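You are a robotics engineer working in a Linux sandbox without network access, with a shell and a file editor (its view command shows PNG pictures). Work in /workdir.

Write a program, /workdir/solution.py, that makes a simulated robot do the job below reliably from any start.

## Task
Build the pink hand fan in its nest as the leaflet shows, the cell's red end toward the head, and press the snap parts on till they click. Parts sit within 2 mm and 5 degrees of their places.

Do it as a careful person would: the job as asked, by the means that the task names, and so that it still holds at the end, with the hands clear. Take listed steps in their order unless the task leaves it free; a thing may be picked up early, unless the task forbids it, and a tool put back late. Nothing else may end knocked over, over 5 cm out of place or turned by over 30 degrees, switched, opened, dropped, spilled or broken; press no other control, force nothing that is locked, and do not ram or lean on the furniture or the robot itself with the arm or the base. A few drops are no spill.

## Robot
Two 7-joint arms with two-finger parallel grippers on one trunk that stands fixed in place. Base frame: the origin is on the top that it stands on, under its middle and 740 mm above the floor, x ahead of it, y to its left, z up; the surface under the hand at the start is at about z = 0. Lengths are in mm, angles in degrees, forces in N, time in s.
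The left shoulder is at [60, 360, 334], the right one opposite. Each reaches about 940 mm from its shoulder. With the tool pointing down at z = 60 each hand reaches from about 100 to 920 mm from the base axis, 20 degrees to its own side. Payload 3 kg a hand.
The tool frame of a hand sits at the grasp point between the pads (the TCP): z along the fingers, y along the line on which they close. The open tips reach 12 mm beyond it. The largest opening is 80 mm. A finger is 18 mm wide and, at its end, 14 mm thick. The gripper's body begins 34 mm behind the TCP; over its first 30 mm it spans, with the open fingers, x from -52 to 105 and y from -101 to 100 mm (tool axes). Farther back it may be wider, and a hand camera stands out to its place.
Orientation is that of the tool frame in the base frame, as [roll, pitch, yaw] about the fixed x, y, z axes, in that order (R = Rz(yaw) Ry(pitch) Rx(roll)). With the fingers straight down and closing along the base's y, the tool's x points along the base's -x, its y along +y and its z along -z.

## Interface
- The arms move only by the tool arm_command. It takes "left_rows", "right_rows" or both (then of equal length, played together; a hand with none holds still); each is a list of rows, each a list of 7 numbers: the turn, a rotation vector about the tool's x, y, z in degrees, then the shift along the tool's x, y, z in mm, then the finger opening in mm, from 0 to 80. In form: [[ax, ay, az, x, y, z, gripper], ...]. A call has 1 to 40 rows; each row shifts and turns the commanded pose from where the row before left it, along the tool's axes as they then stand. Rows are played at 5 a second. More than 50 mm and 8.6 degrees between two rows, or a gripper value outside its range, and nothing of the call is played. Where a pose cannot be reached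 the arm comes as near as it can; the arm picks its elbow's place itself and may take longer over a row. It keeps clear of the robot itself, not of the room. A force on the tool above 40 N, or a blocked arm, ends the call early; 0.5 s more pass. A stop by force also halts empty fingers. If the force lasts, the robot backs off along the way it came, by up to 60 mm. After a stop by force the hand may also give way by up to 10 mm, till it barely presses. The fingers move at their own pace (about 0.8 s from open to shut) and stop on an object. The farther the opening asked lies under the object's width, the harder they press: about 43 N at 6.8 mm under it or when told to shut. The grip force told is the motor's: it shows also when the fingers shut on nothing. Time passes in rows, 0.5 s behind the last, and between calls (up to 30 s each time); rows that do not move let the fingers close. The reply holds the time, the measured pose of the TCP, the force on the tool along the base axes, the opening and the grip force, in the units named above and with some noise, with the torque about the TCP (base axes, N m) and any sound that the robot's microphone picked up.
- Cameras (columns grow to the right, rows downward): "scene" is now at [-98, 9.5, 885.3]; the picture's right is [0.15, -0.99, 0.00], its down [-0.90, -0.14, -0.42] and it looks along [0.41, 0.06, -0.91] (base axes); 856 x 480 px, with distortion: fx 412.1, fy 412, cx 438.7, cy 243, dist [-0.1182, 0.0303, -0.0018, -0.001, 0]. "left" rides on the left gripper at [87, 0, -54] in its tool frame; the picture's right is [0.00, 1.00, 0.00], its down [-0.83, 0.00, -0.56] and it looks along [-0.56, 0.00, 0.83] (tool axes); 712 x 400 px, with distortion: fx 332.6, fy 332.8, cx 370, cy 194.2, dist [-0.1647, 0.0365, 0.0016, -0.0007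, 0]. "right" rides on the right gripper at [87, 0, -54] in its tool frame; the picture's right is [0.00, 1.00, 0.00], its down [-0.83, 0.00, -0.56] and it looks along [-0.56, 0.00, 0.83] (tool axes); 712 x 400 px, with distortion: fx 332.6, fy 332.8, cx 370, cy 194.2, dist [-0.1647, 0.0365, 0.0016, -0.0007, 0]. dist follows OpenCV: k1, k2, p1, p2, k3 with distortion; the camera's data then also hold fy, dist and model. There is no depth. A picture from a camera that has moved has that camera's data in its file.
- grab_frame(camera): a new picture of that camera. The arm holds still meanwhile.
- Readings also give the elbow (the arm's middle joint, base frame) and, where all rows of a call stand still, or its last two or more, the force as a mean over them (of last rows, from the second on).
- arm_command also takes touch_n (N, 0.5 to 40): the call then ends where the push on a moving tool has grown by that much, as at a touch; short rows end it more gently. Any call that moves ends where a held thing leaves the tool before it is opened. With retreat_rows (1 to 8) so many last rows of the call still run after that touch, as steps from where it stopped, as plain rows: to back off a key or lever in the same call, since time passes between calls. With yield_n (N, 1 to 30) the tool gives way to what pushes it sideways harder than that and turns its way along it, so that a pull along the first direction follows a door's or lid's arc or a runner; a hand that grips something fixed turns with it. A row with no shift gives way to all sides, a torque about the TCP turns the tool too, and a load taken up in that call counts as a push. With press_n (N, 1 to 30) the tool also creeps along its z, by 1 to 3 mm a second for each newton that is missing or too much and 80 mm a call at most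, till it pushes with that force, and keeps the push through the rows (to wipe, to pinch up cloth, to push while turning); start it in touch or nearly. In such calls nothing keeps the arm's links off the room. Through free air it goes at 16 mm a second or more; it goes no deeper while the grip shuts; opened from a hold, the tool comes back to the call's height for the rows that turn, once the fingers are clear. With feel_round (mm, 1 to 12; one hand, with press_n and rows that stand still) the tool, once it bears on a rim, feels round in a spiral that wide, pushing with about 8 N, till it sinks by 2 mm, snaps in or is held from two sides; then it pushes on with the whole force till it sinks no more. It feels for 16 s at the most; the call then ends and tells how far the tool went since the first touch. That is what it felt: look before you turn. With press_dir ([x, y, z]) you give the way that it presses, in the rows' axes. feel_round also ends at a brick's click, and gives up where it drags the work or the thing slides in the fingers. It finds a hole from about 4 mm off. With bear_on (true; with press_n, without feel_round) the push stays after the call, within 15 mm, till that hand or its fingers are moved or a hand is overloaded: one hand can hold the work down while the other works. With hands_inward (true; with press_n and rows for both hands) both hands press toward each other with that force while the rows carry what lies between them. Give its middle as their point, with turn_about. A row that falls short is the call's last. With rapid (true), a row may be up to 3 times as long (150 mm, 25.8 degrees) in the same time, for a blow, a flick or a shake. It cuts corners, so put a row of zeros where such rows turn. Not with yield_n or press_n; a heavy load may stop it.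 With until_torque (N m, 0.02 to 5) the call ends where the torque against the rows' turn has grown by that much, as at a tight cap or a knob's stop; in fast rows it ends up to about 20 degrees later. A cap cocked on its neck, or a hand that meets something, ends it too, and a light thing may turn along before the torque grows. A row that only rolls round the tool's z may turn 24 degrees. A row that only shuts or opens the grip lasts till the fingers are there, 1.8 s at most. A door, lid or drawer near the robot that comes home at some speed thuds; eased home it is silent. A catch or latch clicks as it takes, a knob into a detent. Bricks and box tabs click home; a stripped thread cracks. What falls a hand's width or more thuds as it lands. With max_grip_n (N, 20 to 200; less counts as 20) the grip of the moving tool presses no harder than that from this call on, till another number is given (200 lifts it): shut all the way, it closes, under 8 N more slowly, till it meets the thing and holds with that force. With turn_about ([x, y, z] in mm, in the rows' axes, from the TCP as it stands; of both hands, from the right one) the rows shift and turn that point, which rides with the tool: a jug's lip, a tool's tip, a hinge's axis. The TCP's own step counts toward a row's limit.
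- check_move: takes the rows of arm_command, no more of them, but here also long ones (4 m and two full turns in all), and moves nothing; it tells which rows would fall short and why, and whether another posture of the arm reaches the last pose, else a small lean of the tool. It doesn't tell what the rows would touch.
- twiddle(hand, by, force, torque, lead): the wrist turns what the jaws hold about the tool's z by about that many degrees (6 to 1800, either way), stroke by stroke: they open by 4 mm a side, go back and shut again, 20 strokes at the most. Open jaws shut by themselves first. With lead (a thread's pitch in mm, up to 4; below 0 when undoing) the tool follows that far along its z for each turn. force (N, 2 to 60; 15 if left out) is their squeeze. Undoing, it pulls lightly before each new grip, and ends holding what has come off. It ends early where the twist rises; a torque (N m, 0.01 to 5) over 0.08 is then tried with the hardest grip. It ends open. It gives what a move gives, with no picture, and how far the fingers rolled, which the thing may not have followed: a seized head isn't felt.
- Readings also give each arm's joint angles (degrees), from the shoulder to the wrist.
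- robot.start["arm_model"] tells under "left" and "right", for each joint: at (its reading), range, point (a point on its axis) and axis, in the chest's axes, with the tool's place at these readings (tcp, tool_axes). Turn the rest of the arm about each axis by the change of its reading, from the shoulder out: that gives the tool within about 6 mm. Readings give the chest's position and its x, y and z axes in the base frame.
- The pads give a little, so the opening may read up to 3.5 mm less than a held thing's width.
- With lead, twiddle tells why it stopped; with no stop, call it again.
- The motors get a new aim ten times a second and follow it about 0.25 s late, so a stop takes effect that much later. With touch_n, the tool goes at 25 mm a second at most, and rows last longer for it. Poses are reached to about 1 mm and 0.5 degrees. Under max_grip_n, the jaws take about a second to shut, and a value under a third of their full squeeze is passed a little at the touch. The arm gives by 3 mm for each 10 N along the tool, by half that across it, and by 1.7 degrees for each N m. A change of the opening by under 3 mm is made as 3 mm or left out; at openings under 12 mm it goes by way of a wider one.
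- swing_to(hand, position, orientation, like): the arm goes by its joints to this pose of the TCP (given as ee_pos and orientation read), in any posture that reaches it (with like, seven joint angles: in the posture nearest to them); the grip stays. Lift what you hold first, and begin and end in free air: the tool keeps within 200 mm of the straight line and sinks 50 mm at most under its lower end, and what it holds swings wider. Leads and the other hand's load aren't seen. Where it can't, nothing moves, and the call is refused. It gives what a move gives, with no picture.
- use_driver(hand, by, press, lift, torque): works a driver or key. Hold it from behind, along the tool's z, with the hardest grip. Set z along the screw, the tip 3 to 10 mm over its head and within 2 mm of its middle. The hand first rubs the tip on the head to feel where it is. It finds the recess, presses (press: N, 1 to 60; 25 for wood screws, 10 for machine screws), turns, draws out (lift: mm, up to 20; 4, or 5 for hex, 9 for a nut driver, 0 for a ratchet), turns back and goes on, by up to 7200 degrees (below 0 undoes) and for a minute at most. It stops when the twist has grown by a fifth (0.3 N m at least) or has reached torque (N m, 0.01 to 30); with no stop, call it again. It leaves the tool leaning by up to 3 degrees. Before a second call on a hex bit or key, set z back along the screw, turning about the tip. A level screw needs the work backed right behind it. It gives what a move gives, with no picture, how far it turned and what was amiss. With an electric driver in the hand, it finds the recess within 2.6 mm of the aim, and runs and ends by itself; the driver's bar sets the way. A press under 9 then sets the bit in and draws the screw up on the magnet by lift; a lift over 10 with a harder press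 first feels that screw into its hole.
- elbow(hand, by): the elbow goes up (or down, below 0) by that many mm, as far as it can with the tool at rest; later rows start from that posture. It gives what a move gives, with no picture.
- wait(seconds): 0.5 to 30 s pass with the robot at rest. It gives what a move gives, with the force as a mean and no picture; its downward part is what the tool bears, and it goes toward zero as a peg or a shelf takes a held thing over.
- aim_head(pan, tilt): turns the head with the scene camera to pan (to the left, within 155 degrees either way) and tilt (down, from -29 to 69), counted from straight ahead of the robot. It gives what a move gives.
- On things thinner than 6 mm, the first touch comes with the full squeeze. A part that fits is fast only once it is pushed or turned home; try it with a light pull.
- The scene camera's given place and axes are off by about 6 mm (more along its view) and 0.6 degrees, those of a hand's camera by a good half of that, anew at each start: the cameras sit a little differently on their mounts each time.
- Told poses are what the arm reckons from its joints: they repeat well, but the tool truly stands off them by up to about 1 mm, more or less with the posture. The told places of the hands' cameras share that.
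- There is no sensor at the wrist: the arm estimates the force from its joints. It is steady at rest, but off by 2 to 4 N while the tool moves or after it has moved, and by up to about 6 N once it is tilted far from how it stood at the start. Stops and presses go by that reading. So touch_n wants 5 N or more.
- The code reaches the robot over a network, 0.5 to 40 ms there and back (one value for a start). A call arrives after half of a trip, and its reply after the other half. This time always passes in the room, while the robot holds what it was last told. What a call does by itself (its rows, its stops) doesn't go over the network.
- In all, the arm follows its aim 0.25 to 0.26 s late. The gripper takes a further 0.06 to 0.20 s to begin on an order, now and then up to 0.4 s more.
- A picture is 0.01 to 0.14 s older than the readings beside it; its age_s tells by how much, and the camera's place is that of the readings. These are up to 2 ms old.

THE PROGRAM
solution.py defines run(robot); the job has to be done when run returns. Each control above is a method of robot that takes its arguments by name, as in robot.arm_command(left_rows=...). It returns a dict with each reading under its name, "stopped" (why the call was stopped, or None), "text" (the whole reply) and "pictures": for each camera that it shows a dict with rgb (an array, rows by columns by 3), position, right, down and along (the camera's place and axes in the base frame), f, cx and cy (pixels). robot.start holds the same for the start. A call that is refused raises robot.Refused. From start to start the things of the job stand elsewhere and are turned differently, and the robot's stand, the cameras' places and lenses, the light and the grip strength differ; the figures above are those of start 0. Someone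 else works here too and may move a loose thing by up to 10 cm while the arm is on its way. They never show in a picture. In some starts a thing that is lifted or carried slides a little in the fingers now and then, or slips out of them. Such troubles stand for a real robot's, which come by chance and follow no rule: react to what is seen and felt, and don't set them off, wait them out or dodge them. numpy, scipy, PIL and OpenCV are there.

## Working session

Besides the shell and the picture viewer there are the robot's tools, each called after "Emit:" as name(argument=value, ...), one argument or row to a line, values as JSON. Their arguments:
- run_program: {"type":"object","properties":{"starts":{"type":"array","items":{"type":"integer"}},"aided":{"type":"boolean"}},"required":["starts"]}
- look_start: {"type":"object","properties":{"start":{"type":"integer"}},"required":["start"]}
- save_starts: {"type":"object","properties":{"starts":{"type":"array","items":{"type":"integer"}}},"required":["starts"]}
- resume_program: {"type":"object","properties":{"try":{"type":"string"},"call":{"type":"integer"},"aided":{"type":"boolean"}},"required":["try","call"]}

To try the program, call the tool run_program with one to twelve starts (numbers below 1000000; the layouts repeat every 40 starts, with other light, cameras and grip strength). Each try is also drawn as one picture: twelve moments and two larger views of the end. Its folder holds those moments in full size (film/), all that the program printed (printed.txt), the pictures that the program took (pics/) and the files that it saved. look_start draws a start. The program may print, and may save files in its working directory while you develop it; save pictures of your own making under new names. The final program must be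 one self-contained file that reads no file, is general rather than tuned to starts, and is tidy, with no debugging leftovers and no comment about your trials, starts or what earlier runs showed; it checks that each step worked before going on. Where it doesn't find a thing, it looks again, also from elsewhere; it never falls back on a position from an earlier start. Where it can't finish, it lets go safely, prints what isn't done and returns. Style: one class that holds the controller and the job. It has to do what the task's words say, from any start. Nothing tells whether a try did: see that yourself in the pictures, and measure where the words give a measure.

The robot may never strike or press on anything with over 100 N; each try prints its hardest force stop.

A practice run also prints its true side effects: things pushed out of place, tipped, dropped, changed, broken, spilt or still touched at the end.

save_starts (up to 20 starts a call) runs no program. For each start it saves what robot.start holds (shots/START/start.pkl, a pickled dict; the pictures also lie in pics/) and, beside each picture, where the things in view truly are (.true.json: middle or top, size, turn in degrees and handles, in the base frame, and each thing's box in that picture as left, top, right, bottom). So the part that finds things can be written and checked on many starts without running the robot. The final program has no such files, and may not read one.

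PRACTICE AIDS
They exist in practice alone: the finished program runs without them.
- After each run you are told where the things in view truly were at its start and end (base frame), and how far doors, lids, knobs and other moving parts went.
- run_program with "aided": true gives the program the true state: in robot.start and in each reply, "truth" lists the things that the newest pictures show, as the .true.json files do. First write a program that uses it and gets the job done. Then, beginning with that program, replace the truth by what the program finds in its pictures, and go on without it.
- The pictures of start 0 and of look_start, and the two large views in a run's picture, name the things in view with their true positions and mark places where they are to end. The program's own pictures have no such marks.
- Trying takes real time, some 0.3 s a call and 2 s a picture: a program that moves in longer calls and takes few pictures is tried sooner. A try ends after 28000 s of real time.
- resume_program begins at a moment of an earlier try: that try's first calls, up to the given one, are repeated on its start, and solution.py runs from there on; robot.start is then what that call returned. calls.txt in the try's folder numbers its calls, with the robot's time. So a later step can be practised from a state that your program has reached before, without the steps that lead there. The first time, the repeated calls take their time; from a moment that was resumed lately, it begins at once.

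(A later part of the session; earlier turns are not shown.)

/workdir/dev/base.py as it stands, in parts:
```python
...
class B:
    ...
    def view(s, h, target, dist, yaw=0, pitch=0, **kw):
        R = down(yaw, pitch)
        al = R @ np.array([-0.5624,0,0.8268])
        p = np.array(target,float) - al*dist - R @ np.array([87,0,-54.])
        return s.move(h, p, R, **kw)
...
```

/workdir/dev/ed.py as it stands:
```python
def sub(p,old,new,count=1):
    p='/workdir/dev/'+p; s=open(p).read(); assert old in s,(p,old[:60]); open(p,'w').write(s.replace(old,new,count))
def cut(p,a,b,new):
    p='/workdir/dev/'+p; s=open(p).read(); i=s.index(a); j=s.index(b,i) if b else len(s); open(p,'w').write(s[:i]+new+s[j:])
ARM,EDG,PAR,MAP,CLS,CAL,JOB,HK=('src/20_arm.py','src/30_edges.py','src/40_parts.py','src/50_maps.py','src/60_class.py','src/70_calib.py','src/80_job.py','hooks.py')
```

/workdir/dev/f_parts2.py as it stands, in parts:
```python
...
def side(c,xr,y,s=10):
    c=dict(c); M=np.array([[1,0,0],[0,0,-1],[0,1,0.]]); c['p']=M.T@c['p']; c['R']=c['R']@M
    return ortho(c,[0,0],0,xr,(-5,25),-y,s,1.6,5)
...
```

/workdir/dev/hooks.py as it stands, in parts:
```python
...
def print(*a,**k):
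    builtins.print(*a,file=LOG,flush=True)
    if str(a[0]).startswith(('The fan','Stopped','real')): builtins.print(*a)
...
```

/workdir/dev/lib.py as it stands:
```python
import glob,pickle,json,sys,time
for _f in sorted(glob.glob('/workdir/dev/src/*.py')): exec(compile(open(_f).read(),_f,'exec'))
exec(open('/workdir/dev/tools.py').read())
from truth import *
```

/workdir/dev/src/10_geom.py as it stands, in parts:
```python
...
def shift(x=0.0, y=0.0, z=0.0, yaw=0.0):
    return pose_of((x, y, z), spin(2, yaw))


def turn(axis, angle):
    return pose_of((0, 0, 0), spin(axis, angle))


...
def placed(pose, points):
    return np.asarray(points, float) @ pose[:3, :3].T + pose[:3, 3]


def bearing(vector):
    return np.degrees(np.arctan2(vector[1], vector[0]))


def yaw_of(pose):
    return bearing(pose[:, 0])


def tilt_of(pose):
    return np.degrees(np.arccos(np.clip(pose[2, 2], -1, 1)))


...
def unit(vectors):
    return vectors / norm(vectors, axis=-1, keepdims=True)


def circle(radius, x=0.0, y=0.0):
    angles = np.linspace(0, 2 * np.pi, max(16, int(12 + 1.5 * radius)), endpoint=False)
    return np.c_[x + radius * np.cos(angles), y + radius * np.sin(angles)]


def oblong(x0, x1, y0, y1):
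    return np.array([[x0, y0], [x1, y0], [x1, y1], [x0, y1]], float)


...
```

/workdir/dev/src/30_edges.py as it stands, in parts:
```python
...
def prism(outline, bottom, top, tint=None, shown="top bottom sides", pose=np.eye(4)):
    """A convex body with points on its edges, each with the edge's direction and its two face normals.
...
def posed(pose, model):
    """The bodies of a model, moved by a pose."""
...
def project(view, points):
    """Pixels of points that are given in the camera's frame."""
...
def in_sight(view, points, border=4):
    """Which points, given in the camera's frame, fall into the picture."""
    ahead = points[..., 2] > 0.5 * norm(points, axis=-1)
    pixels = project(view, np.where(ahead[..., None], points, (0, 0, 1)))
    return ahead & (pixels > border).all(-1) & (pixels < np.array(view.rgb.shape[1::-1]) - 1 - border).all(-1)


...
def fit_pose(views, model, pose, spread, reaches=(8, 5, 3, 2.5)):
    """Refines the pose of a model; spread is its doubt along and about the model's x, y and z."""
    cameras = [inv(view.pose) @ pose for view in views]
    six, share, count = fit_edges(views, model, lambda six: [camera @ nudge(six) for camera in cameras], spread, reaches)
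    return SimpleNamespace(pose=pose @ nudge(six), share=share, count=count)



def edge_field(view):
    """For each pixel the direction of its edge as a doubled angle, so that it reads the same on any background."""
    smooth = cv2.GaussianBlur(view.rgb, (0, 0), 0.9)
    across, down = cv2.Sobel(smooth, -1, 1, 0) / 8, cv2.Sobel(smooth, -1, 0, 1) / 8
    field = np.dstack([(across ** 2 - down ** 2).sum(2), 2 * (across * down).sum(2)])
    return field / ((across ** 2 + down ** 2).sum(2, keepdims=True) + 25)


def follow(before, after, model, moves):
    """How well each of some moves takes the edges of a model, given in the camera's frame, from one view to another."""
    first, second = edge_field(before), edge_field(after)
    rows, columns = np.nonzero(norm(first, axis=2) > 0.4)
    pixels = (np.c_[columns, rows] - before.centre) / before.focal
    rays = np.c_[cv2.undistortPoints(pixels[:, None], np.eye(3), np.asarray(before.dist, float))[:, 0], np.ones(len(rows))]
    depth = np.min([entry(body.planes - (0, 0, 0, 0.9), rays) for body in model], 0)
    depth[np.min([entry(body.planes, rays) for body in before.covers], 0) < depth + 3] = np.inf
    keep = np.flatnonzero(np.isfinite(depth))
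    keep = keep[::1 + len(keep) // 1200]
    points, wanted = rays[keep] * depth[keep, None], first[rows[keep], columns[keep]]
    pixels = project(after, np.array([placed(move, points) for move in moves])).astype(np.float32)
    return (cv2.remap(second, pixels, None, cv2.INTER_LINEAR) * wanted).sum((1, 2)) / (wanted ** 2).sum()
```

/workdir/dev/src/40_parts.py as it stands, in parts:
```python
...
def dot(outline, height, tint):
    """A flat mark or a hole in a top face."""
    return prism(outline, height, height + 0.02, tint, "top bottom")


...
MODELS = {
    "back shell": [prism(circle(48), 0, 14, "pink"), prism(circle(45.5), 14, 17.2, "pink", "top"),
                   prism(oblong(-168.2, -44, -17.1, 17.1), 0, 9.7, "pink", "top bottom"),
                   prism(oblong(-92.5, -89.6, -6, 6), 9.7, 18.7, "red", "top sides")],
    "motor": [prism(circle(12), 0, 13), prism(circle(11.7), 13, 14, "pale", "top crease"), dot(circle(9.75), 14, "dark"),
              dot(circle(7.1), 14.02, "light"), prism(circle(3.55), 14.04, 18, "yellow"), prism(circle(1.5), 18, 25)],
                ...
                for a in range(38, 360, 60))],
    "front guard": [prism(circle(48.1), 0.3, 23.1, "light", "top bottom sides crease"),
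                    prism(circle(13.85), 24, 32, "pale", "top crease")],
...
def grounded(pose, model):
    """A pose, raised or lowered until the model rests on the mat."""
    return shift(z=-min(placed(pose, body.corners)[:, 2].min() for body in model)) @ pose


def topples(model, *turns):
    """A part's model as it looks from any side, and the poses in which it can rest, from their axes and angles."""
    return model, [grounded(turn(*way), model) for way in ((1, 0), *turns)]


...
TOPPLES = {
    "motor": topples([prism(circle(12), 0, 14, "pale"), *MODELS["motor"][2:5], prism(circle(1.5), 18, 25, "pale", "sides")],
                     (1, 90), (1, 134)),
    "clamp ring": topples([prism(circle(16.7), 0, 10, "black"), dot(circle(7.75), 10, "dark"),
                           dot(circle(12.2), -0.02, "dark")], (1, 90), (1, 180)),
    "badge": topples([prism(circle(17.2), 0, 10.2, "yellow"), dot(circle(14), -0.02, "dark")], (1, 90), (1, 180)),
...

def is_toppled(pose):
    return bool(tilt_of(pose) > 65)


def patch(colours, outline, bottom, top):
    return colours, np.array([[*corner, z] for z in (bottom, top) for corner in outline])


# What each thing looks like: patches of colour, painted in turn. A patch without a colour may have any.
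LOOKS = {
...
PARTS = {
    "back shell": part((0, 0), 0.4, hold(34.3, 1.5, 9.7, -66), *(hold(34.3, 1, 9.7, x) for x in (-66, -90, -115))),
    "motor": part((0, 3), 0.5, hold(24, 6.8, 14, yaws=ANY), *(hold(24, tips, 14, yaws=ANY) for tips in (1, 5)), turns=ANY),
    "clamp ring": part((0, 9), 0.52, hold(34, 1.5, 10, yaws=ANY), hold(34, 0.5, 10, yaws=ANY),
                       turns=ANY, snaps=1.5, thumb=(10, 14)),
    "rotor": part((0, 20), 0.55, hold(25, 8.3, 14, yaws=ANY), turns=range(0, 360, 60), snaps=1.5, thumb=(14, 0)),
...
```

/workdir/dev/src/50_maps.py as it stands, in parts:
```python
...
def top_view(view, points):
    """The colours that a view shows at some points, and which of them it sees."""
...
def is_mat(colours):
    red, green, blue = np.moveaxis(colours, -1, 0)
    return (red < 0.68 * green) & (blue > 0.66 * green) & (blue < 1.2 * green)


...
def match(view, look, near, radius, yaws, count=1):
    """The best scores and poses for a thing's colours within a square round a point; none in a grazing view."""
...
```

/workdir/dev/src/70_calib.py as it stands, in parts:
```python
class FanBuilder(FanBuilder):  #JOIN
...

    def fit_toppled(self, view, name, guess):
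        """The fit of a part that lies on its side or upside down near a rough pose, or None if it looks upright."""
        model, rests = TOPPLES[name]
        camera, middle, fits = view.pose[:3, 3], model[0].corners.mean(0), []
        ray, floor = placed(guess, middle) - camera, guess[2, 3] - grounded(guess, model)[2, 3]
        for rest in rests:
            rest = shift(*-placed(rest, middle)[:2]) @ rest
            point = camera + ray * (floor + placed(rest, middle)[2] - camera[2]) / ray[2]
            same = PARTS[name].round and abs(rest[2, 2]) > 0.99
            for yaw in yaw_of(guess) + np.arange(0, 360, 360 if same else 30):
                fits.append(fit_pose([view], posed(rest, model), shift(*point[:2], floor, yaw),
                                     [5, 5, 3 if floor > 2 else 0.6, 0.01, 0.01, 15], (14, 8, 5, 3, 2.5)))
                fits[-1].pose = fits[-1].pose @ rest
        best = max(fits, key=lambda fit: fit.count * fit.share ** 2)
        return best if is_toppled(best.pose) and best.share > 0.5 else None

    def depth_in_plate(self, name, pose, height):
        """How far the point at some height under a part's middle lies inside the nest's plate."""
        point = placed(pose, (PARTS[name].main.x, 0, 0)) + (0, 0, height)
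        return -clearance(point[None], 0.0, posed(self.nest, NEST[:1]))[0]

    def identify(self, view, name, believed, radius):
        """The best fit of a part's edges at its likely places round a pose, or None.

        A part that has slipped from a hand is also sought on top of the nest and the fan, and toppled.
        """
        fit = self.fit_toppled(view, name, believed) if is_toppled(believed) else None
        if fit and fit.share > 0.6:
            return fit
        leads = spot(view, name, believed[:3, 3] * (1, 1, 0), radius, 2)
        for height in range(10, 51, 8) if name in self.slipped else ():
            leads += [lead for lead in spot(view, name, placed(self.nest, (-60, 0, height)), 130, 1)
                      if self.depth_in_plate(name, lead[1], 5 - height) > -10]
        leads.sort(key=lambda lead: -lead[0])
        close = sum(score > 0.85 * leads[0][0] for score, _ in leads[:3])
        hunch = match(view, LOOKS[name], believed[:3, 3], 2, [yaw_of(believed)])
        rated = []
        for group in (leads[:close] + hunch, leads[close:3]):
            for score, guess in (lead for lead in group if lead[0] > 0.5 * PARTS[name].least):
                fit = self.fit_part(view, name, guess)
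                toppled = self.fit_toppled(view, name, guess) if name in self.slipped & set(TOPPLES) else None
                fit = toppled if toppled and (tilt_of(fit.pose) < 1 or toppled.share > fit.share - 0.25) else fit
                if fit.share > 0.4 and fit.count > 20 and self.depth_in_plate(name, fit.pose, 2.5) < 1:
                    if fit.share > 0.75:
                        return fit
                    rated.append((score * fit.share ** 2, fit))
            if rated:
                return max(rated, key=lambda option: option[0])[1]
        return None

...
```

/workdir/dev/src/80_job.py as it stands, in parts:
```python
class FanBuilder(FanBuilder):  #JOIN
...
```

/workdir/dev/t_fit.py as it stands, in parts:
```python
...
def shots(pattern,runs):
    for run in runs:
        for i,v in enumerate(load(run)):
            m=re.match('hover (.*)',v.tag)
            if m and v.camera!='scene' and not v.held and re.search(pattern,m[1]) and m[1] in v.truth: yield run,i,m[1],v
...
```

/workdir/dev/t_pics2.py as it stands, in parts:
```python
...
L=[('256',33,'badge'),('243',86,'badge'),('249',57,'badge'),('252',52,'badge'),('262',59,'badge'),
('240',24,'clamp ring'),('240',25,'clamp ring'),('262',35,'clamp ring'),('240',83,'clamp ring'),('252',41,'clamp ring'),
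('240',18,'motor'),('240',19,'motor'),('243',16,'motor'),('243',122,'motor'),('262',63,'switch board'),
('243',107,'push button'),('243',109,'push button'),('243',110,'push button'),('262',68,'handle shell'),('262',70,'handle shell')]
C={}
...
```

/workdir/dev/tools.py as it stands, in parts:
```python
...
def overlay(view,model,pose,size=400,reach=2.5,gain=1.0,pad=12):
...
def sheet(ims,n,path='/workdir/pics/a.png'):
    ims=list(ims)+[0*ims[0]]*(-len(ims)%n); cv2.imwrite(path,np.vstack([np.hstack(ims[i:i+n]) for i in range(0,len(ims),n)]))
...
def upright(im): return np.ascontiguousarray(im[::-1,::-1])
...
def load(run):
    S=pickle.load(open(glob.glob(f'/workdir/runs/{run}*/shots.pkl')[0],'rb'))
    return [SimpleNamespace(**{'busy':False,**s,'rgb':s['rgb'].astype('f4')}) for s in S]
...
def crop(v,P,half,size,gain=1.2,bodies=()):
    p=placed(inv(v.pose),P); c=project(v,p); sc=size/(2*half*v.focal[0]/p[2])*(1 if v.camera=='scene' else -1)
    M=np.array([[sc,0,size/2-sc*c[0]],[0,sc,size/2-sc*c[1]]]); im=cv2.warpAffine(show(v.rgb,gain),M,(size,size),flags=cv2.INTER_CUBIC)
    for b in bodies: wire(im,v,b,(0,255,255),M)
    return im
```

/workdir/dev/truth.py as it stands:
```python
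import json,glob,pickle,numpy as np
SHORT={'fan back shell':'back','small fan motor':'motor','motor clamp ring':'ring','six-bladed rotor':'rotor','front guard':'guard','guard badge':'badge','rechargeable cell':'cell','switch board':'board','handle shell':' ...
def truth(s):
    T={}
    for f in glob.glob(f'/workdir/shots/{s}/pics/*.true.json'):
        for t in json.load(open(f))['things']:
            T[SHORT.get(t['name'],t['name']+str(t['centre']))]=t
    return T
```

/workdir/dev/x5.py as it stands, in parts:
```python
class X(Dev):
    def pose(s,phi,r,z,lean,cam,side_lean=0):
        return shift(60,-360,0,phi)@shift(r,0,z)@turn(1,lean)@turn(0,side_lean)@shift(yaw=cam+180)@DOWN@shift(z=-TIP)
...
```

```bash
cd /workdir/dev; cat > mk_top.py <<'E'
"""collects labelled hover shots of the parts that can topple -> /workdir/keep/top.pkl"""
from lib import *
import collections
runs=sorted(r.split('/')[-2] for k in ('032','033','034') for r in glob.glob(f'/workdir/runs/{k}*/shots.pkl'))
out=[]; cnt=collections.Counter()
for run in runs:
    seen=collections.Counter()
    for i,v in enumerate(load(run)):
        name=v.tag[6:]
        if not v.tag.startswith('hover') or name not in TOPPLES or v.camera=='scene' or name not in v.truth or v.held: continue
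        t=v.truth[name]; p=placed(inv(v.pose),np.array([t['centre']]))
        if not in_sight(v,p,25)[0] or norm(p)>260: continue
        if min(abs(t['tilt']-k) for k in (0,90,118,135,180))>2: continue
        pts=np.array(t['centre'])+np.array([[(x,y,0) for x in range(-6,7,2) for y in range(-6,7,2)]])*(2 if name=='clamp ring' else 1)
        c,s=top_view(v,pts)
        if is_mat(c).mean()>0.7 and name not in('switch board','badge'): continue
        key=name,tuple(t['centre']); seen[key]+=1
        if seen[key]>(4 if t['tilt']>60 else 1) or (t['tilt']<60 and not run.startswith('034') and cnt[name,0]>=25): continue
        v.rgb=v.rgb.astype('u1'); v.run,v.i,v.name,v.t=run,i,name,t; out.append(vars(v)); cnt[name,t['tilt']]+=1
pickle.dump(out,open('/workdir/keep/top.pkl','wb')); print(sorted(cnt.items()))
E
python mk_top.py
cat > t_dim.py <<'E'
from lib import *
V=[SimpleNamespace(**{**d,'rgb':d['rgb'].astype('f4')}) for d in pickle.load(open('/workdir/keep/top.pkl','rb'))]
def ringness(v,pose,r,h):
    a=np.linspace(0,2*np.pi,48,endpoint=False); P=lambda a:project(v,placed(inv(v.pose)@pose,np.c_[r*np.cos(a),r*np.sin(a),0*a+h]))
    q=P(a); t=unit(P(a+.01)-q); f=cv2.remap(v.field,q[None].astype('f4'),None,cv2.INTER_LINEAR)[0]
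    return (f[:,0]*(t[:,1]**2-t[:,0]**2)-2*f[:,1]*t[:,0]*t[:,1]).mean()
for name,R,H,tint,rs in (('clamp ring',16.7,10,'black',np.arange(7,16.1,1)),('badge',17.2,10.2,'yellow',np.arange(11,17.1,.75)),('push button',7.5,8.7,'light',np.arange(2,7,.5))):
    print(name,rs); k=0
    for v in V:
        if v.name!=name or v.t['tilt']==90: continue
        if v.t['tilt']==0:
            k+=1
            if k>8: continue
        f=fit_pose([v],[prism(circle(R),0,H,tint,'top crease' if name!='push button' else 'top bottom sides')],shift(*v.t['centre'][:2]),[3,3,.02,.01,.01,.01]); v.field=edge_field(v)
        print(v.run[-3:],v.i,v.t['tilt'],(f.pose[:2,3]-v.t['centre'][:2]).round(1),round(f.share,2),np.array([ringness(v,f.pose,r,H) for r in rs]))
E
python t_dim.py
```

```text
[(('badge', 0), 37), (('badge', 88), 2), (('badge', 180), 7), (('clamp ring', 0), 37), (('clamp ring', 180), 20), (('handle shell', 0), 36), (('handle shell', 90), 2), (('handle shell', 180), 11), (('motor', 0), 39), (('motor', 90), 12), (('push button', 0), 45), (('push button', 89), 4), (('push button', 90), 6), (('push button', 180), 4), (('switch board', 0), 40), (('switch board', 118), 2)]
clamp ring [ 7.  8.  9. 10. 11. 12. 13. 14. 15. 16.]
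200 20 0 [-0.7 -0.6] 0.7 [ 0.66  0.95  0.21 -0.01 -0.01 -0.01 -0.   -0.    0.08  0.58]
202 21 0 [-0.  -0.1] 0.59 [ 0.75  0.88  0.28  0.01 -0.   -0.01 -0.01 -0.01  0.05  0.47]
203 21 0 [-0.1 -0.2] 0.68 [ 0.7   0.9   0.32 -0.   -0.    0.02  0.    0.02  0.04  0.53]
208 19 0 [ 0.6 -0.4] 0.78 [ 0.74  0.97  0.3  -0.   -0.   -0.04 -0.01  0.    0.11  0.77]
211 21 0 [-0.1  0.2] 0.69 [ 0.64  0.97  0.37 -0.01 -0.   -0.01  0.   -0.01  0.11  0.77]
212 20 0 [0.9 0.6] 0.93 [ 0.89  0.97  0.51  0.    0.03 -0.01 -0.03  0.03  0.21  0.83]
212 22 0 [ 0.6 -0.1] 0.85 [ 0.73  0.97  0.35 -0.03  0.    0.03  0.01  0.04  0.14  0.81]
215 21 0 [-0.5  0.6] 0.85 [ 0.71  0.94  0.24 -0.    0.    0.   -0.    0.    0.09  0.62]
240 83 180 [-0.8  0.1] 0.66 [-0.09 -0.06  0.04  0.24  0.42  0.38  0.62  0.45  0.03  0.42]
240 84 180 [-0. -0.] 0.68 [-0.05 -0.05  0.04  0.28  0.39  0.42  0.64  0.49  0.03  0.39]
240 85 180 [ 0.1 -0.5] 0.66 [-0.09 -0.03  0.02  0.23  0.37  0.38  0.6   0.49  0.04  0.38]
240 86 180 [-0.   0.6] 0.62 [-0.06 -0.05  0.04  0.23  0.41  0.4   0.59  0.5   0.04  0.41]
240 87 180 [-0.2 -0.1] 0.61 [-0.06 -0.05  0.03  0.25  0.39  0.33  0.59  0.48  0.02  0.4 ]
240 88 180 [-0.6 -0.5] 0.66 [-0.08 -0.02  0.06  0.29  0.39  0.35  0.6   0.52  0.05  0.39]
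240 89 180 [ 0.1 -0.6] 0.68 [-0.08 -0.03  0.02  0.27  0.44  0.43  0.62  0.48  0.04  0.39]
240 90 180 [ 0.  -0.3] 0.53 [-0.1  -0.09  0.03  0.24  0.44  0.33  0.63  0.54  0.05  0.42]
243 69 180 [ 0.3 -0.1] 0.59 [-0.04  0.02  0.11  0.29  0.39  0.28  0.59  0.55  0.09  0.32]
252 41 180 [ 0.1 -0.8] 0.53 [-0.08 -0.04  0.08  0.26  0.36  0.41  0.6   0.52  0.1   0.43]
252 42 180 [-0.1 -0.6] 0.55 [-0.04 -0.01  0.08  0.28  0.44  0.4   0.56  0.46  0.05  0.39]
252 88 180 [-0.  -0.5] 0.53 [-0.02  0.    0.09  0.27  0.41  0.44  0.63  0.5   0.04  0.37]
252 89 180 [-1.1  0.2] 0.58 [-0.08 -0.06  0.03  0.26  0.41  0.33  0.56  0.44  0.04  0.38]
252 94 180 [-0.  -0.2] 0.61 [-0.08 -0.04  0.05  0.27  0.43  0.36  0.59  0.48  0.05  0.4 ]
252 95 180 [-0.1 -0.9] 0.55 [-0.08 -0.05  0.04  0.26  0.39  0.32  0.56  0.47  0.04  0.37]
252 96 180 [-0.7 -0.4] 0.51 [-0.08 -0.05  0.05  0.26  0.42  0.36  0.6   0.51  0.04  0.42]
252 97 180 [-0.  -0.6] 0.53 [-0.08 -0.05  0.04  0.26  0.41  0.35  0.58  0.47  0.04  0.39]
252 98 180 [-0.5  0.6] 0.46 [-0.01  0.    0.07  0.27  0.45  0.42  0.65  0.49  0.08  0.42]
252 99 180 [-0.1 -0.2] 0.58 [-0.08 -0.06  0.03  0.26  0.42  0.38  0.58  0.48  0.04  0.4 ]
252 100 180 [-0.7 -0.1] 0.5 [-0.09 -0.04  0.06  0.27  0.45  0.39  0.59  0.48  0.05  0.41]
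badge [11.   11.75 12.5  13.25 14.   14.75 15.5  16.25 17.  ]
200 29 0 [-0.4 -0.5] 1.0 [-0.02  0.   -0.01 -0.02 -0.    0.12  0.39  0.9   0.98]
200 30 0 [ 0.1 -0.1] 0.89 [-0.1  -0.09 -0.1  -0.12 -0.11 -0.09  0.12  0.8   0.98]
202 30 0 [-0.2  0.1] 0.91 [-0.04 -0.09 -0.1  -0.07 -0.05  0.03  0.3   0.85  0.99]
203 30 0 [0.1 0.1] 1.0 [-0.02 -0.01  0.   -0.02 -0.02  0.02  0.21  0.83  0.98]
208 28 0 [ 0.5 -0. ] 0.8 [0.09 0.1  0.1  0.06 0.05 0.11 0.26 0.8  0.99]
211 30 0 [ 0.3 -0.2] 0.95 [-0.04 -0.03 -0.02  0.01  0.    0.02  0.29  0.88  0.99]
212 31 0 [ 0.7 -0.1] 1.0 [ 0.01  0.   -0.   -0.    0.    0.04  0.24  0.81  0.98]
215 31 0 [ 0.2 -0.1] 1.0 [-0.01 -0.   -0.01 -0.01 -0.01  0.02  0.21  0.81  0.98]
243 86 88 [-2.2  2.8] 0.2 [0.2  0.16 0.08 0.08 0.09 0.14 0.18 0.25 0.29]
243 87 88 [-0.2 -0.9] 0.2 [0.01 0.01 0.03 0.05 0.06 0.06 0.15 0.3  0.38]
249 57 180 [ 0.5 -0.7] 0.32 [0.29 0.28 0.26 0.27 0.37 0.54 0.6  0.67 0.86]
252 51 180 [-0.7  0.2] 0.31 [0.32 0.38 0.44 0.45 0.61 0.55 0.77 0.9  0.95]
252 52 180 [-1.  -0.5] 0.36 [0.4  0.32 0.27 0.28 0.42 0.63 0.75 0.81 0.89]
252 53 180 [-1.1 -0.5] 0.35 [0.48 0.38 0.32 0.31 0.45 0.67 0.76 0.78 0.89]
252 54 180 [-1.1 -0.3] 0.38 [0.44 0.37 0.33 0.31 0.48 0.67 0.74 0.79 0.89]
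262 59 180 [ 0.5 -0. ] 0.34 [0.12 0.23 0.28 0.31 0.42 0.63 0.7  0.75 0.91]
262 60 180 [ 0.3 -0. ] 0.36 [0.32 0.31 0.32 0.34 0.38 0.57 0.7  0.82 0.89]
push button [2.  2.5 3.  3.5 4.  4.5 5.  5.5 6.  6.5]
200 43 0 [-0.6 -0.1] 1.0 [ 0.07  0.02  0.01 -0.03 -0.06 -0.11 -0.05  0.34  0.81  0.95]
202 42 0 [0.2 0.1] 0.96 [-0.01 -0.01 -0.   -0.   -0.01 -0.01  0.03  0.26  0.75  0.93]
203 43 0 [-0.4  0.7] 0.92 [-0.03  0.   -0.01 -0.02 -0.01 -0.    0.04  0.29  0.75  0.93]
208 45 0 [-0.8 -0.1] 0.96 [-0.01  0.01  0.04  0.04 -0.01 -0.06 -0.    0.31  0.73  0.94]
211 43 0 [ 0.3 -0.9] 0.94 [ 0.04  0.12  0.03 -0.08 -0.05 -0.02  0.09  0.29  0.66  0.9 ]
211 47 89 [ 8.4 -3.6] 0.44 [0.38 0.3  0.19 0.11 0.03 0.02 0.01 0.02 0.01 0.02]
211 48 89 [ 1.8 -1.1] 0.62 [0.2  0.18 0.18 0.21 0.23 0.23 0.25 0.28 0.41 0.54]
211 49 89 [ 2.3 -1. ] 0.7 [0.17 0.15 0.11 0.07 0.06 0.12 0.19 0.24 0.33 0.48]
211 50 89 [ 2.1 -1.1] 0.7 [0.16 0.22 0.2  0.2  0.29 0.33 0.31 0.28 0.35 0.49]
212 43 0 [ 0.3 -0.1] 1.0 [-0.   -0.02 -0.   -0.02 -0.01 -0.01  0.03  0.16  0.56  0.89]
215 43 0 [-0.3  0.1] 0.96 [-0.01 -0.01 -0.02 -0.02  0.    0.02  0.06  0.27  0.69  0.92]
218 48 0 [-0.2  0.8] 0.94 [0.04 0.02 0.02 0.03 0.05 0.03 0.05 0.23 0.66 0.93]
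243 109 180 [ 1.1 -0.1] 0.96 [0.17 0.24 0.41 0.76 0.92 0.92 0.68 0.2  0.19 0.51]
243 110 180 [0.8 0.6] 1.0 [ 0.03 -0.08  0.04  0.6   0.86  0.89  0.72  0.42  0.41  0.61]
243 111 180 [0.8 0.7] 1.0 [0.05 0.07 0.13 0.52 0.82 0.83 0.62 0.24 0.22 0.46]
243 136 180 [ 0.9 -0.4] 0.92 [0.29 0.31 0.45 0.8  0.94 0.95 0.78 0.25 0.18 0.54]
```

```bash
cd /workdir/dev; cat > /tmp/e.py <<'E'
from ed import *
cut(PAR,'def topples(model, *turns):','def is_toppled(pose):','''def topples(model, *turns, hollow=None, look=None):
    """What is known of a part that lies on its side or upside down.

    model: the part as it looks from any side. turns: axes and angles of the ways in which it can rest.
    hollow: the rim of the hollow in its underside. look: its colours, where they differ from those of its top.
    """
    return SimpleNamespace(model=model, rests=[grounded(turn(*way), model) for way in ((1, 0), *turns)], look=look,
                           hollow=None if hollow is None else dot(hollow, 0, "dark"))


def patch(colours, outline, bottom, top):
    return colours, np.array([[*corner, z] for z in (bottom, top) for corner in outline])


# The parts that can topple when they slip from a hand.
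TOPPLES = {
    "motor": topples([prism(circle(12), 0, 14, "pale"), *MODELS["motor"][2:5], prism(circle(1.5), 18, 25, "pale", "sides")],
                     (1, 90), look=[patch("white grey black brass", circle(10), 8, 18)]),
    "clamp ring": topples([prism(circle(16.9), 0, 10, "black")], (1, 90), hollow=circle(13.3)),
    "badge": topples([prism(circle(17.7), 0, 10, "yellow")], (1, 90), hollow=circle(14.3)),
    "switch board": topples(MODELS["switch board"] + [dot(circle(2, -15, y)[::2], -0.02, "dark") for y in (7.5, -7.5)],
                            (1, 118), (1, -135), (0, 118), (0, -118), look=[patch("green", circle(9), 6, 12)]),
    "handle shell": topples(MODELS["handle shell"], (1, 90), (1, -90), (1, 180), hollow=oblong(-57.6, 57.6, -15.2, 15.2)),
    "push button": topples([prism(circle(7.5), 0.3, 8.6, "light")], (1, 90), hollow=circle(4.2)),
}


''')
sub(PAR,'''def patch(colours, outline, bottom, top):
    return colours, np.array([[*corner, z] for z in (bottom, top) for corner in outline])


# What each thing''','''# What each thing''')
sub(EDG,'''def follow(before''','''def shows(view, body):
    """How plainly, from 0 to 1, a view shows the edges of a body that is given in the camera's frame."""
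    point, along = body.edges[:, 0], body.edges[:, 1]
    pixels = project(view, point)
    across, down = unit(project(view, point + 0.1 * along) - pixels).T
    field = cv2.remap(edge_field(view), pixels[None].astype(np.float32), None, cv2.INTER_LINEAR)[0]
    return (field[:, 0] * (down ** 2 - across ** 2) - 2 * field[:, 1] * across * down).mean()


def follow(before''')
cut(CAL,'    def fit_toppled(','    def depth_in_plate(','''    def fit_toppled(self, view, name, guess):
        """The fit of a part that lies on its side or upside down near a rough pose, or None if it looks upright."""
        model, hollow = TOPPLES[name].model, TOPPLES[name].hollow
        camera, middle, fits = view.pose[:3, 3], model[0].corners.mean(0), []
        ray, floor = placed(guess, middle) - camera, guess[2, 3] - grounded(guess, model)[2, 3]
        for rest in TOPPLES[name].rests:
            rest = shift(*-placed(rest, middle)[:2]) @ rest
            point = camera + ray * (floor + placed(rest, middle)[2] - camera[2]) / ray[2]
            same = PARTS[name].round and abs(rest[2, 2]) > 0.99
            for yaw in yaw_of(guess) + np.arange(0, 360, 360 if same else 30):
                fits.append(fit_pose([view], posed(rest, model), shift(*point[:2], floor, yaw),
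                                     [5, 5, 3 if floor > 2 else 0.6, 0.01, 0.01, 15], (14, 8, 5, 3, 2.5)))
                fits[-1].pose = fits[-1].pose @ rest
        best = max(fits, key=lambda fit: fit.count * fit.share ** 2)
        if hollow:
            shown, hidden = sorted((best.pose, best.pose @ shift(z=2 * middle[2]) @ turn(0, 180)),
                                   key=lambda pose: pose[:3, 2] @ (camera - placed(pose, middle)))
            best.pose = shown if shows(view, *posed(inv(view.pose) @ shown, [hollow])) > 0.25 else hidden
        return best if is_toppled(best.pose) and best.share > 0.5 else None

''')
sub(CAL,'''        leads.sort(key=lambda lead: -lead[0])
''','''        if name in self.slipped & set(TOPPLES) and TOPPLES[name].look:
            leads += match(view, TOPPLES[name].look, believed[:3, 3] * (1, 1, 0), radius, [0], 2)
        leads.sort(key=lambda lead: -lead[0])
''')
E
PYTHONPATH=. python /tmp/e.py; cat > t_top.py <<'E'
"""identify on the labelled shots: t_top.py [only] [NAME]"""
from lib import *
import multiprocessing as mp
V=pickle.load(open('/workdir/keep/top.pkl','rb'))
def one(k):
    v=SimpleNamespace(**{**V[k],'rgb':V[k]['rgb'].astype('f4')}); name,t=v.name,v.t
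    b=FanBuilder.__new__(FanBuilder); b.nest=v.nest; b.fan=v.fan; b.built=v.built; b.misled=[]; b.carve=lambda v:0; b.room=[]; b.slipped={name}
    rng=np.random.default_rng(k); bel=shift(*np.array(t['centre'][:2])+rng.normal(0,10,2),0,rng.uniform(0,360)); b.places={name:bel}
    t0=time.time(); f=b.identify(v,name,bel,130)
    if f:
        mid=np.concatenate([x.corners for x in MODELS[name]]); e=placed(f.pose,(mid.max(0)+mid.min(0))/2)-t['centre']
        bad=norm(e)>(7 if name=='switch board' and t['tilt'] else 4) or abs(tilt_of(f.pose)-t['tilt'])>15
        return (bad,t['tilt']>60,f"{k} {v.run[-3:]} {v.i} {name} tilt {t['tilt']} yaw {t['yaw']:.0f} got {tilt_of(f.pose):.0f} head {bearing(f.pose[:3,2]):.0f} err {e.round(1)} {f.share:.2f} {f.count}",time.time()-t0)
    return (True,t['tilt']>60,f"{k} {v.run[-3:]} {v.i} {name} tilt {t['tilt']} NOT FOUND",time.time()-t0)
if __name__=='__main__':
    K=[k for k,v in enumerate(V) if ('only' not in sys.argv or v['t']['tilt']>60) and all(a in v['name'] for a in sys.argv[1:] if a not in('only','quiet'))]
    R=mp.Pool(2).map(one,K,1)
    for bad,top,l,_ in sorted(R,key=lambda r:r[2].split(None,3)[3][:12]):
        if bad or (top and 'quiet' not in sys.argv): print('BAD' if bad else 'ok ',l)
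    print(len(R),'shots',sum(r[0] for r in R),'bad',np.mean([r[3] for r in R]))
E
OMP_NUM_THREADS=1 timeout 560 python t_top.py only
```

```text
ok  219 249 57 badge tilt 180 yaw 111 got 180 head -21 err [-0.1  0.   0.6] 0.88 72
ok  244 252 51 badge tilt 180 yaw -78 got 180 head 130 err [ 0.4 -1.  -0. ] 0.55 45
ok  245 252 52 badge tilt 180 yaw -78 got 180 head -149 err [ 0.2 -0.8  0.6] 0.79 65
ok  246 252 53 badge tilt 180 yaw -78 got 180 head -141 err [-0.  -1.   0.8] 0.80 66
ok  247 252 54 badge tilt 180 yaw -78 got 180 head -106 err [-0.1 -0.8  0.9] 0.82 67
ok  287 262 59 badge tilt 180 yaw -138 got 180 head -3 err [-0.5 -0.2  0.3] 0.85 70
ok  288 262 60 badge tilt 180 yaw -138 got 180 head -10 err [-0.7 -0.   0.3] 0.84 69
ok  194 243 86 badge tilt 88 yaw 47 got 90 head -45 err [ 0.6 -1.1  0.8] 0.72 59
ok  195 243 87 badge tilt 88 yaw 47 got 90 head -45 err [-0.  -0.9  0.4] 1.00 82
ok  177 240 83 clamp ring tilt 180 yaw 19 got 180 head 176 err [ 0.4  0.  -0.6] 0.75 60
ok  178 240 84 clamp ring tilt 180 yaw 19 got 180 head 168 err [ 1.1  0.1 -0.5] 0.81 65
ok  179 240 85 clamp ring tilt 180 yaw 19 got 180 head 135 err [ 1.1 -0.3 -0.2] 0.79 63
ok  180 240 86 clamp ring tilt 180 yaw 18 got 180 head 148 err [ 1.1  0.6 -0.4] 0.79 63
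ok  181 240 87 clamp ring tilt 180 yaw 18 got 180 head 151 err [ 1.2 -0.  -0.8] 0.76 61
ok  182 240 88 clamp ring tilt 180 yaw 17 got 180 head 142 err [ 0.6 -0.4 -0.7] 0.84 67
ok  183 240 89 clamp ring tilt 180 yaw 18 got 180 head 156 err [ 1.3 -0.4 -0.5] 0.84 67
ok  184 240 90 clamp ring tilt 180 yaw 17 got 180 head 159 err [ 1.1 -0.3 -0.4] 0.82 66
ok  191 243 69 clamp ring tilt 180 yaw -35 got 180 head -148 err [ 0.5  0.8 -0.1] 0.74 59
ok  240 252 41 clamp ring tilt 180 yaw -66 got 180 head -125 err [ 1.2 -0.1 -0.6] 0.96 77
ok  241 252 42 clamp ring tilt 180 yaw -66 got 180 head -143 err [ 0.9 -0.1 -0.6] 0.93 74
ok  259 252 88 clamp ring tilt 180 yaw -66 got 180 head 121 err [ 1.  -0.7 -0.4] 0.80 64
ok  260 252 89 clamp ring tilt 180 yaw -46 got 180 head 142 err [ 0.2  0.3 -0.7] 0.81 65
ok  261 252 94 clamp ring tilt 180 yaw -46 got 180 head 134 err [ 1.1 -0.1 -0.5] 0.85 68
ok  262 252 95 clamp ring tilt 180 yaw -46 got 180 head 151 err [ 1.  -0.7 -0.6] 0.85 68
ok  263 252 96 clamp ring tilt 180 yaw -46 got 180 head 138 err [ 0.4 -0.3 -0.5] 0.84 67
ok  264 252 97 clamp ring tilt 180 yaw -46 got 180 head 143 err [ 1.2 -0.5 -0.6] 0.82 66
ok  265 252 98 clamp ring tilt 180 yaw -91 got 180 head 119 err [ 0.2 -0.1 -0.5] 0.90 72
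ok  266 252 99 clamp ring tilt 180 yaw -45 got 180 head 143 err [ 1.1 -0.1 -0.6] 0.81 65
ok  267 252 100 clamp ring tilt 180 yaw -46 got 180 head 149 err [ 0.4 -0.1 -0.6] 0.82 66
ok  120 217 49 handle shell tilt 180 yaw 133 got 180 head 80 err [0.7 0.3 0. ] 0.81 48
ok  121 217 50 handle shell tilt 180 yaw 133 got 180 head 39 err [0.6 0.2 0.3] 0.86 62
ok  122 217 55 handle shell tilt 180 yaw 135 got 180 head -137 err [ 0.2 -0.3  0.4] 0.86 62
ok  123 217 60 handle shell tilt 180 yaw 45 got 180 head 135 err [ 0.1 -0.4  0.1] 0.86 62
ok  124 217 65 handle shell tilt 180 yaw 45 got 180 head 133 err [0.1 0.4 0.1] 0.86 62
ok  125 217 70 handle shell tilt 180 yaw 45 got 180 head 140 err [-0.4  0.   0.3] 0.86 62
ok  126 217 75 handle shell tilt 180 yaw 45 got 180 head 134 err [-0.1  0.2  0.1] 0.86 62
ok  127 217 80 handle shell tilt 180 yaw 45 got 180 head 131 err [0.4 0.2 0.2] 0.86 62
BAD 295 262 68 handle shell tilt 90 yaw 135 got 90 head -26 err [-24.1 -20.2   1.4] 0.89 48
ok  296 262 69 handle shell tilt 180 yaw 0 got 180 head -81 err [-0.2 -0.3  0. ] 0.86 62
ok  297 262 70 handle shell tilt 180 yaw 0 got 180 head -91 err [-0.1 -0.8  0.4] 0.86 62
ok  298 262 71 handle shell tilt 180 yaw -90 got 180 head 32 err [ 0.3 -0.1  2. ] 0.98 53
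BAD 299 262 72 handle shell tilt 90 yaw 135 got 90 head 114 err [-23.6 -24.4   1.6] 0.89 50
ok  167 240 18 motor tilt 90 yaw 135 got 90 head 44 err [-0.5 -0.6 -1. ] 0.54 88
ok  168 240 19 motor tilt 90 yaw 135 got 90 head 43 err [-0.8 -0.3 -1. ] 0.60 97
ok  169 240 20 motor tilt 90 yaw 135 got 90 head 45 err [-0.3 -0.5 -0.2] 0.65 112
ok  188 243 16 motor tilt 90 yaw -135 got 90 head 135 err [-0.  -0.  -1.1] 0.51 40
BAD 207 243 122 motor tilt 90 yaw -135 got 90 head -43 err [ 9.3 -8.8 -2.6] 0.88 60
ok  208 243 123 motor tilt 90 yaw -135 got 90 head 135 err [ 0.2 -0.1 -2.5] 0.74 55
BAD 209 243 124 motor tilt 90 yaw -135 got 90 head -44 err [ 9.7 -9.5 -2. ] 0.87 59
ok  214 249 16 motor tilt 90 yaw 51 got 90 head -40 err [ 0.5 -0.1 -1.4] 0.59 40
BAD 215 249 17 motor tilt 90 NOT FOUND
ok  235 252 17 motor tilt 90 yaw 136 got 90 head 45 err [ 0.2 -0.4 -1. ] 0.63 50
ok  236 252 18 motor tilt 90 yaw 136 got 90 head 46 err [ 0.4 -0.  -0.3] 0.52 48
ok  282 262 16 motor tilt 90 yaw 90 got 90 head 1 err [-0.9  0.3 -0.9] 0.63 106
ok  34 211 45 push button tilt 90 yaw -84 got 90 head 6 err [-0.  -1.6  0.9] 1.00 50
ok  35 211 46 push button tilt 90 yaw -84 got 90 head 5 err [-0.  -2.2  1.4] 0.98 49
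ok  36 211 47 push button tilt 89 yaw -96 got 90 head -10 err [-0.4 -2.1  2.3] 0.86 43
ok  37 211 48 push button tilt 89 yaw -96 got 90 head -6 err [ 0.4 -1.   0.2] 1.00 50
ok  38 211 49 push button tilt 89 yaw -96 got 90 head -6 err [ 0.7 -0.8  0.4] 1.00 50
ok  39 211 50 push button tilt 89 yaw -96 got 90 head -7 err [ 0.6 -1.   0.3] 1.00 50
ok  202 243 107 push button tilt 90 yaw -135 got 90 head -43 err [-0.7 -0.2  0.8] 1.00 50
ok  203 243 108 push button tilt 90 yaw -135 got 90 head -45 err [-0.2 -0.4  0.3] 0.98 49
ok  204 243 109 push button tilt 180 yaw -2 got 180 head 175 err [ 1.1 -0.2 -0.7] 1.00 50
ok  205 243 110 push button tilt 180 yaw 44 got 180 head -51 err [ 0.8  0.5 -0.9] 1.00 50
ok  206 243 111 push button tilt 180 yaw 44 got 180 head -105 err [ 0.7  0.6 -0.7] 1.00 50
ok  210 243 136 push button tilt 180 yaw 44 got 180 head 127 err [ 0.9 -0.4 -0.7] 0.98 49
ok  256 252 79 push button tilt 90 yaw 135 got 90 head 41 err [-0.1  0.4  1.5] 0.84 42
ok  257 252 80 push button tilt 90 yaw 135 got 90 head -136 err [-0.1 -0.3  1. ] 1.00 50
ok  290 262 63 switch board tilt 118 yaw -135 got 118 head -45 err [0.1 0.5 0.3] 0.67 28
ok  291 262 64 switch board tilt 118 yaw -135 got 118 head -45 err [-0.1  0.3  1. ] 0.82 42
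70 shots 5 bad 0.9265867131096976
```

```bash
cd /workdir/dev; cat > t_ov.py <<'E'
from t_top import *
ims=[]
for k in map(int,sys.argv[1:]):
    v=SimpleNamespace(**{**V[k],'rgb':V[k]['rgb'].astype('f4')}); name,t=v.name,v.t
    b=FanBuilder.__new__(FanBuilder); b.nest=v.nest; b.fan=v.fan; b.built=v.built; b.misled=[]; b.carve=lambda v:0; b.room=[]; b.slipped={name}
    rng=np.random.default_rng(k); bel=shift(*np.array(t['centre'][:2])+rng.normal(0,10,2),0,rng.uniform(0,360)); b.places={name:bel}
    f=b.identify(v,name,bel,130); T=TOPPLES[name]
    if f is None: im=crop(v,t['centre'],30,320,1.3)
    else:
        im=overlay(v,T.model+([T.hollow] if T.hollow else []),f.pose,320,gain=1.3)
        print(k,'camera',bearing(v.pose[:3,3]-t['centre']).round(),'head',bearing(f.pose[:3,2]).round(),t['centre'],f.pose[:3,3],T.hollow and shows(v,*posed(inv(v.pose)@f.pose,[T.hollow])).round(2))
    cv2.putText(im,str(k),(3,14),0,0.5,(255,255,255),1); ims.append(im)
sheet(ims,4)
E
python t_ov.py 207 208 215 188 167 282 295 299 202 203 256 257
```

```text
207 camera 139.0 head -43.0 [457.0, -265.0, 12.0] [ 457.26 -265.21    9.41] None
208 camera 126.0 head 135.0 [457.0, -265.0, 12.0] [ 466.   -273.89    9.55] None
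188 camera -43.0 head 135.0 [457.0, -265.0, 12.0] [ 465.86 -273.79   10.87] None
167 camera 25.0 head 44.0 [449.0, -343.0, 12.0] [ 439.48 -352.24   11.05] None
282 camera 1.0 head 1.0 [396.0, -202.0, 12.0] [ 382.59 -201.84   11.13] None
295 camera -137.0 head -26.0 [389.0, 279.0, 59.0] [357.11 262.72  60.45] 0.45
299 camera -137.0 head 114.0 [412.0, 303.0, 59.0] [391.93 270.6   60.58] 0.29
202 camera 164.0 head -43.0 [492.0, -318.0, 7.0] [ 487.86 -315.      7.88] 0.53
203 camera 136.0 head -45.0 [492.0, -318.0, 7.0] [ 488.47 -315.13    7.3 ] 0.6
256 camera 170.0 head 41.0 [387.0, -321.0, 7.0] [ 383.32 -323.69    8.55] 0.48
257 camera -140.0 head -136.0 [387.0, -321.0, 7.0] [ 390.26 -318.03    8.03] -0.08
```

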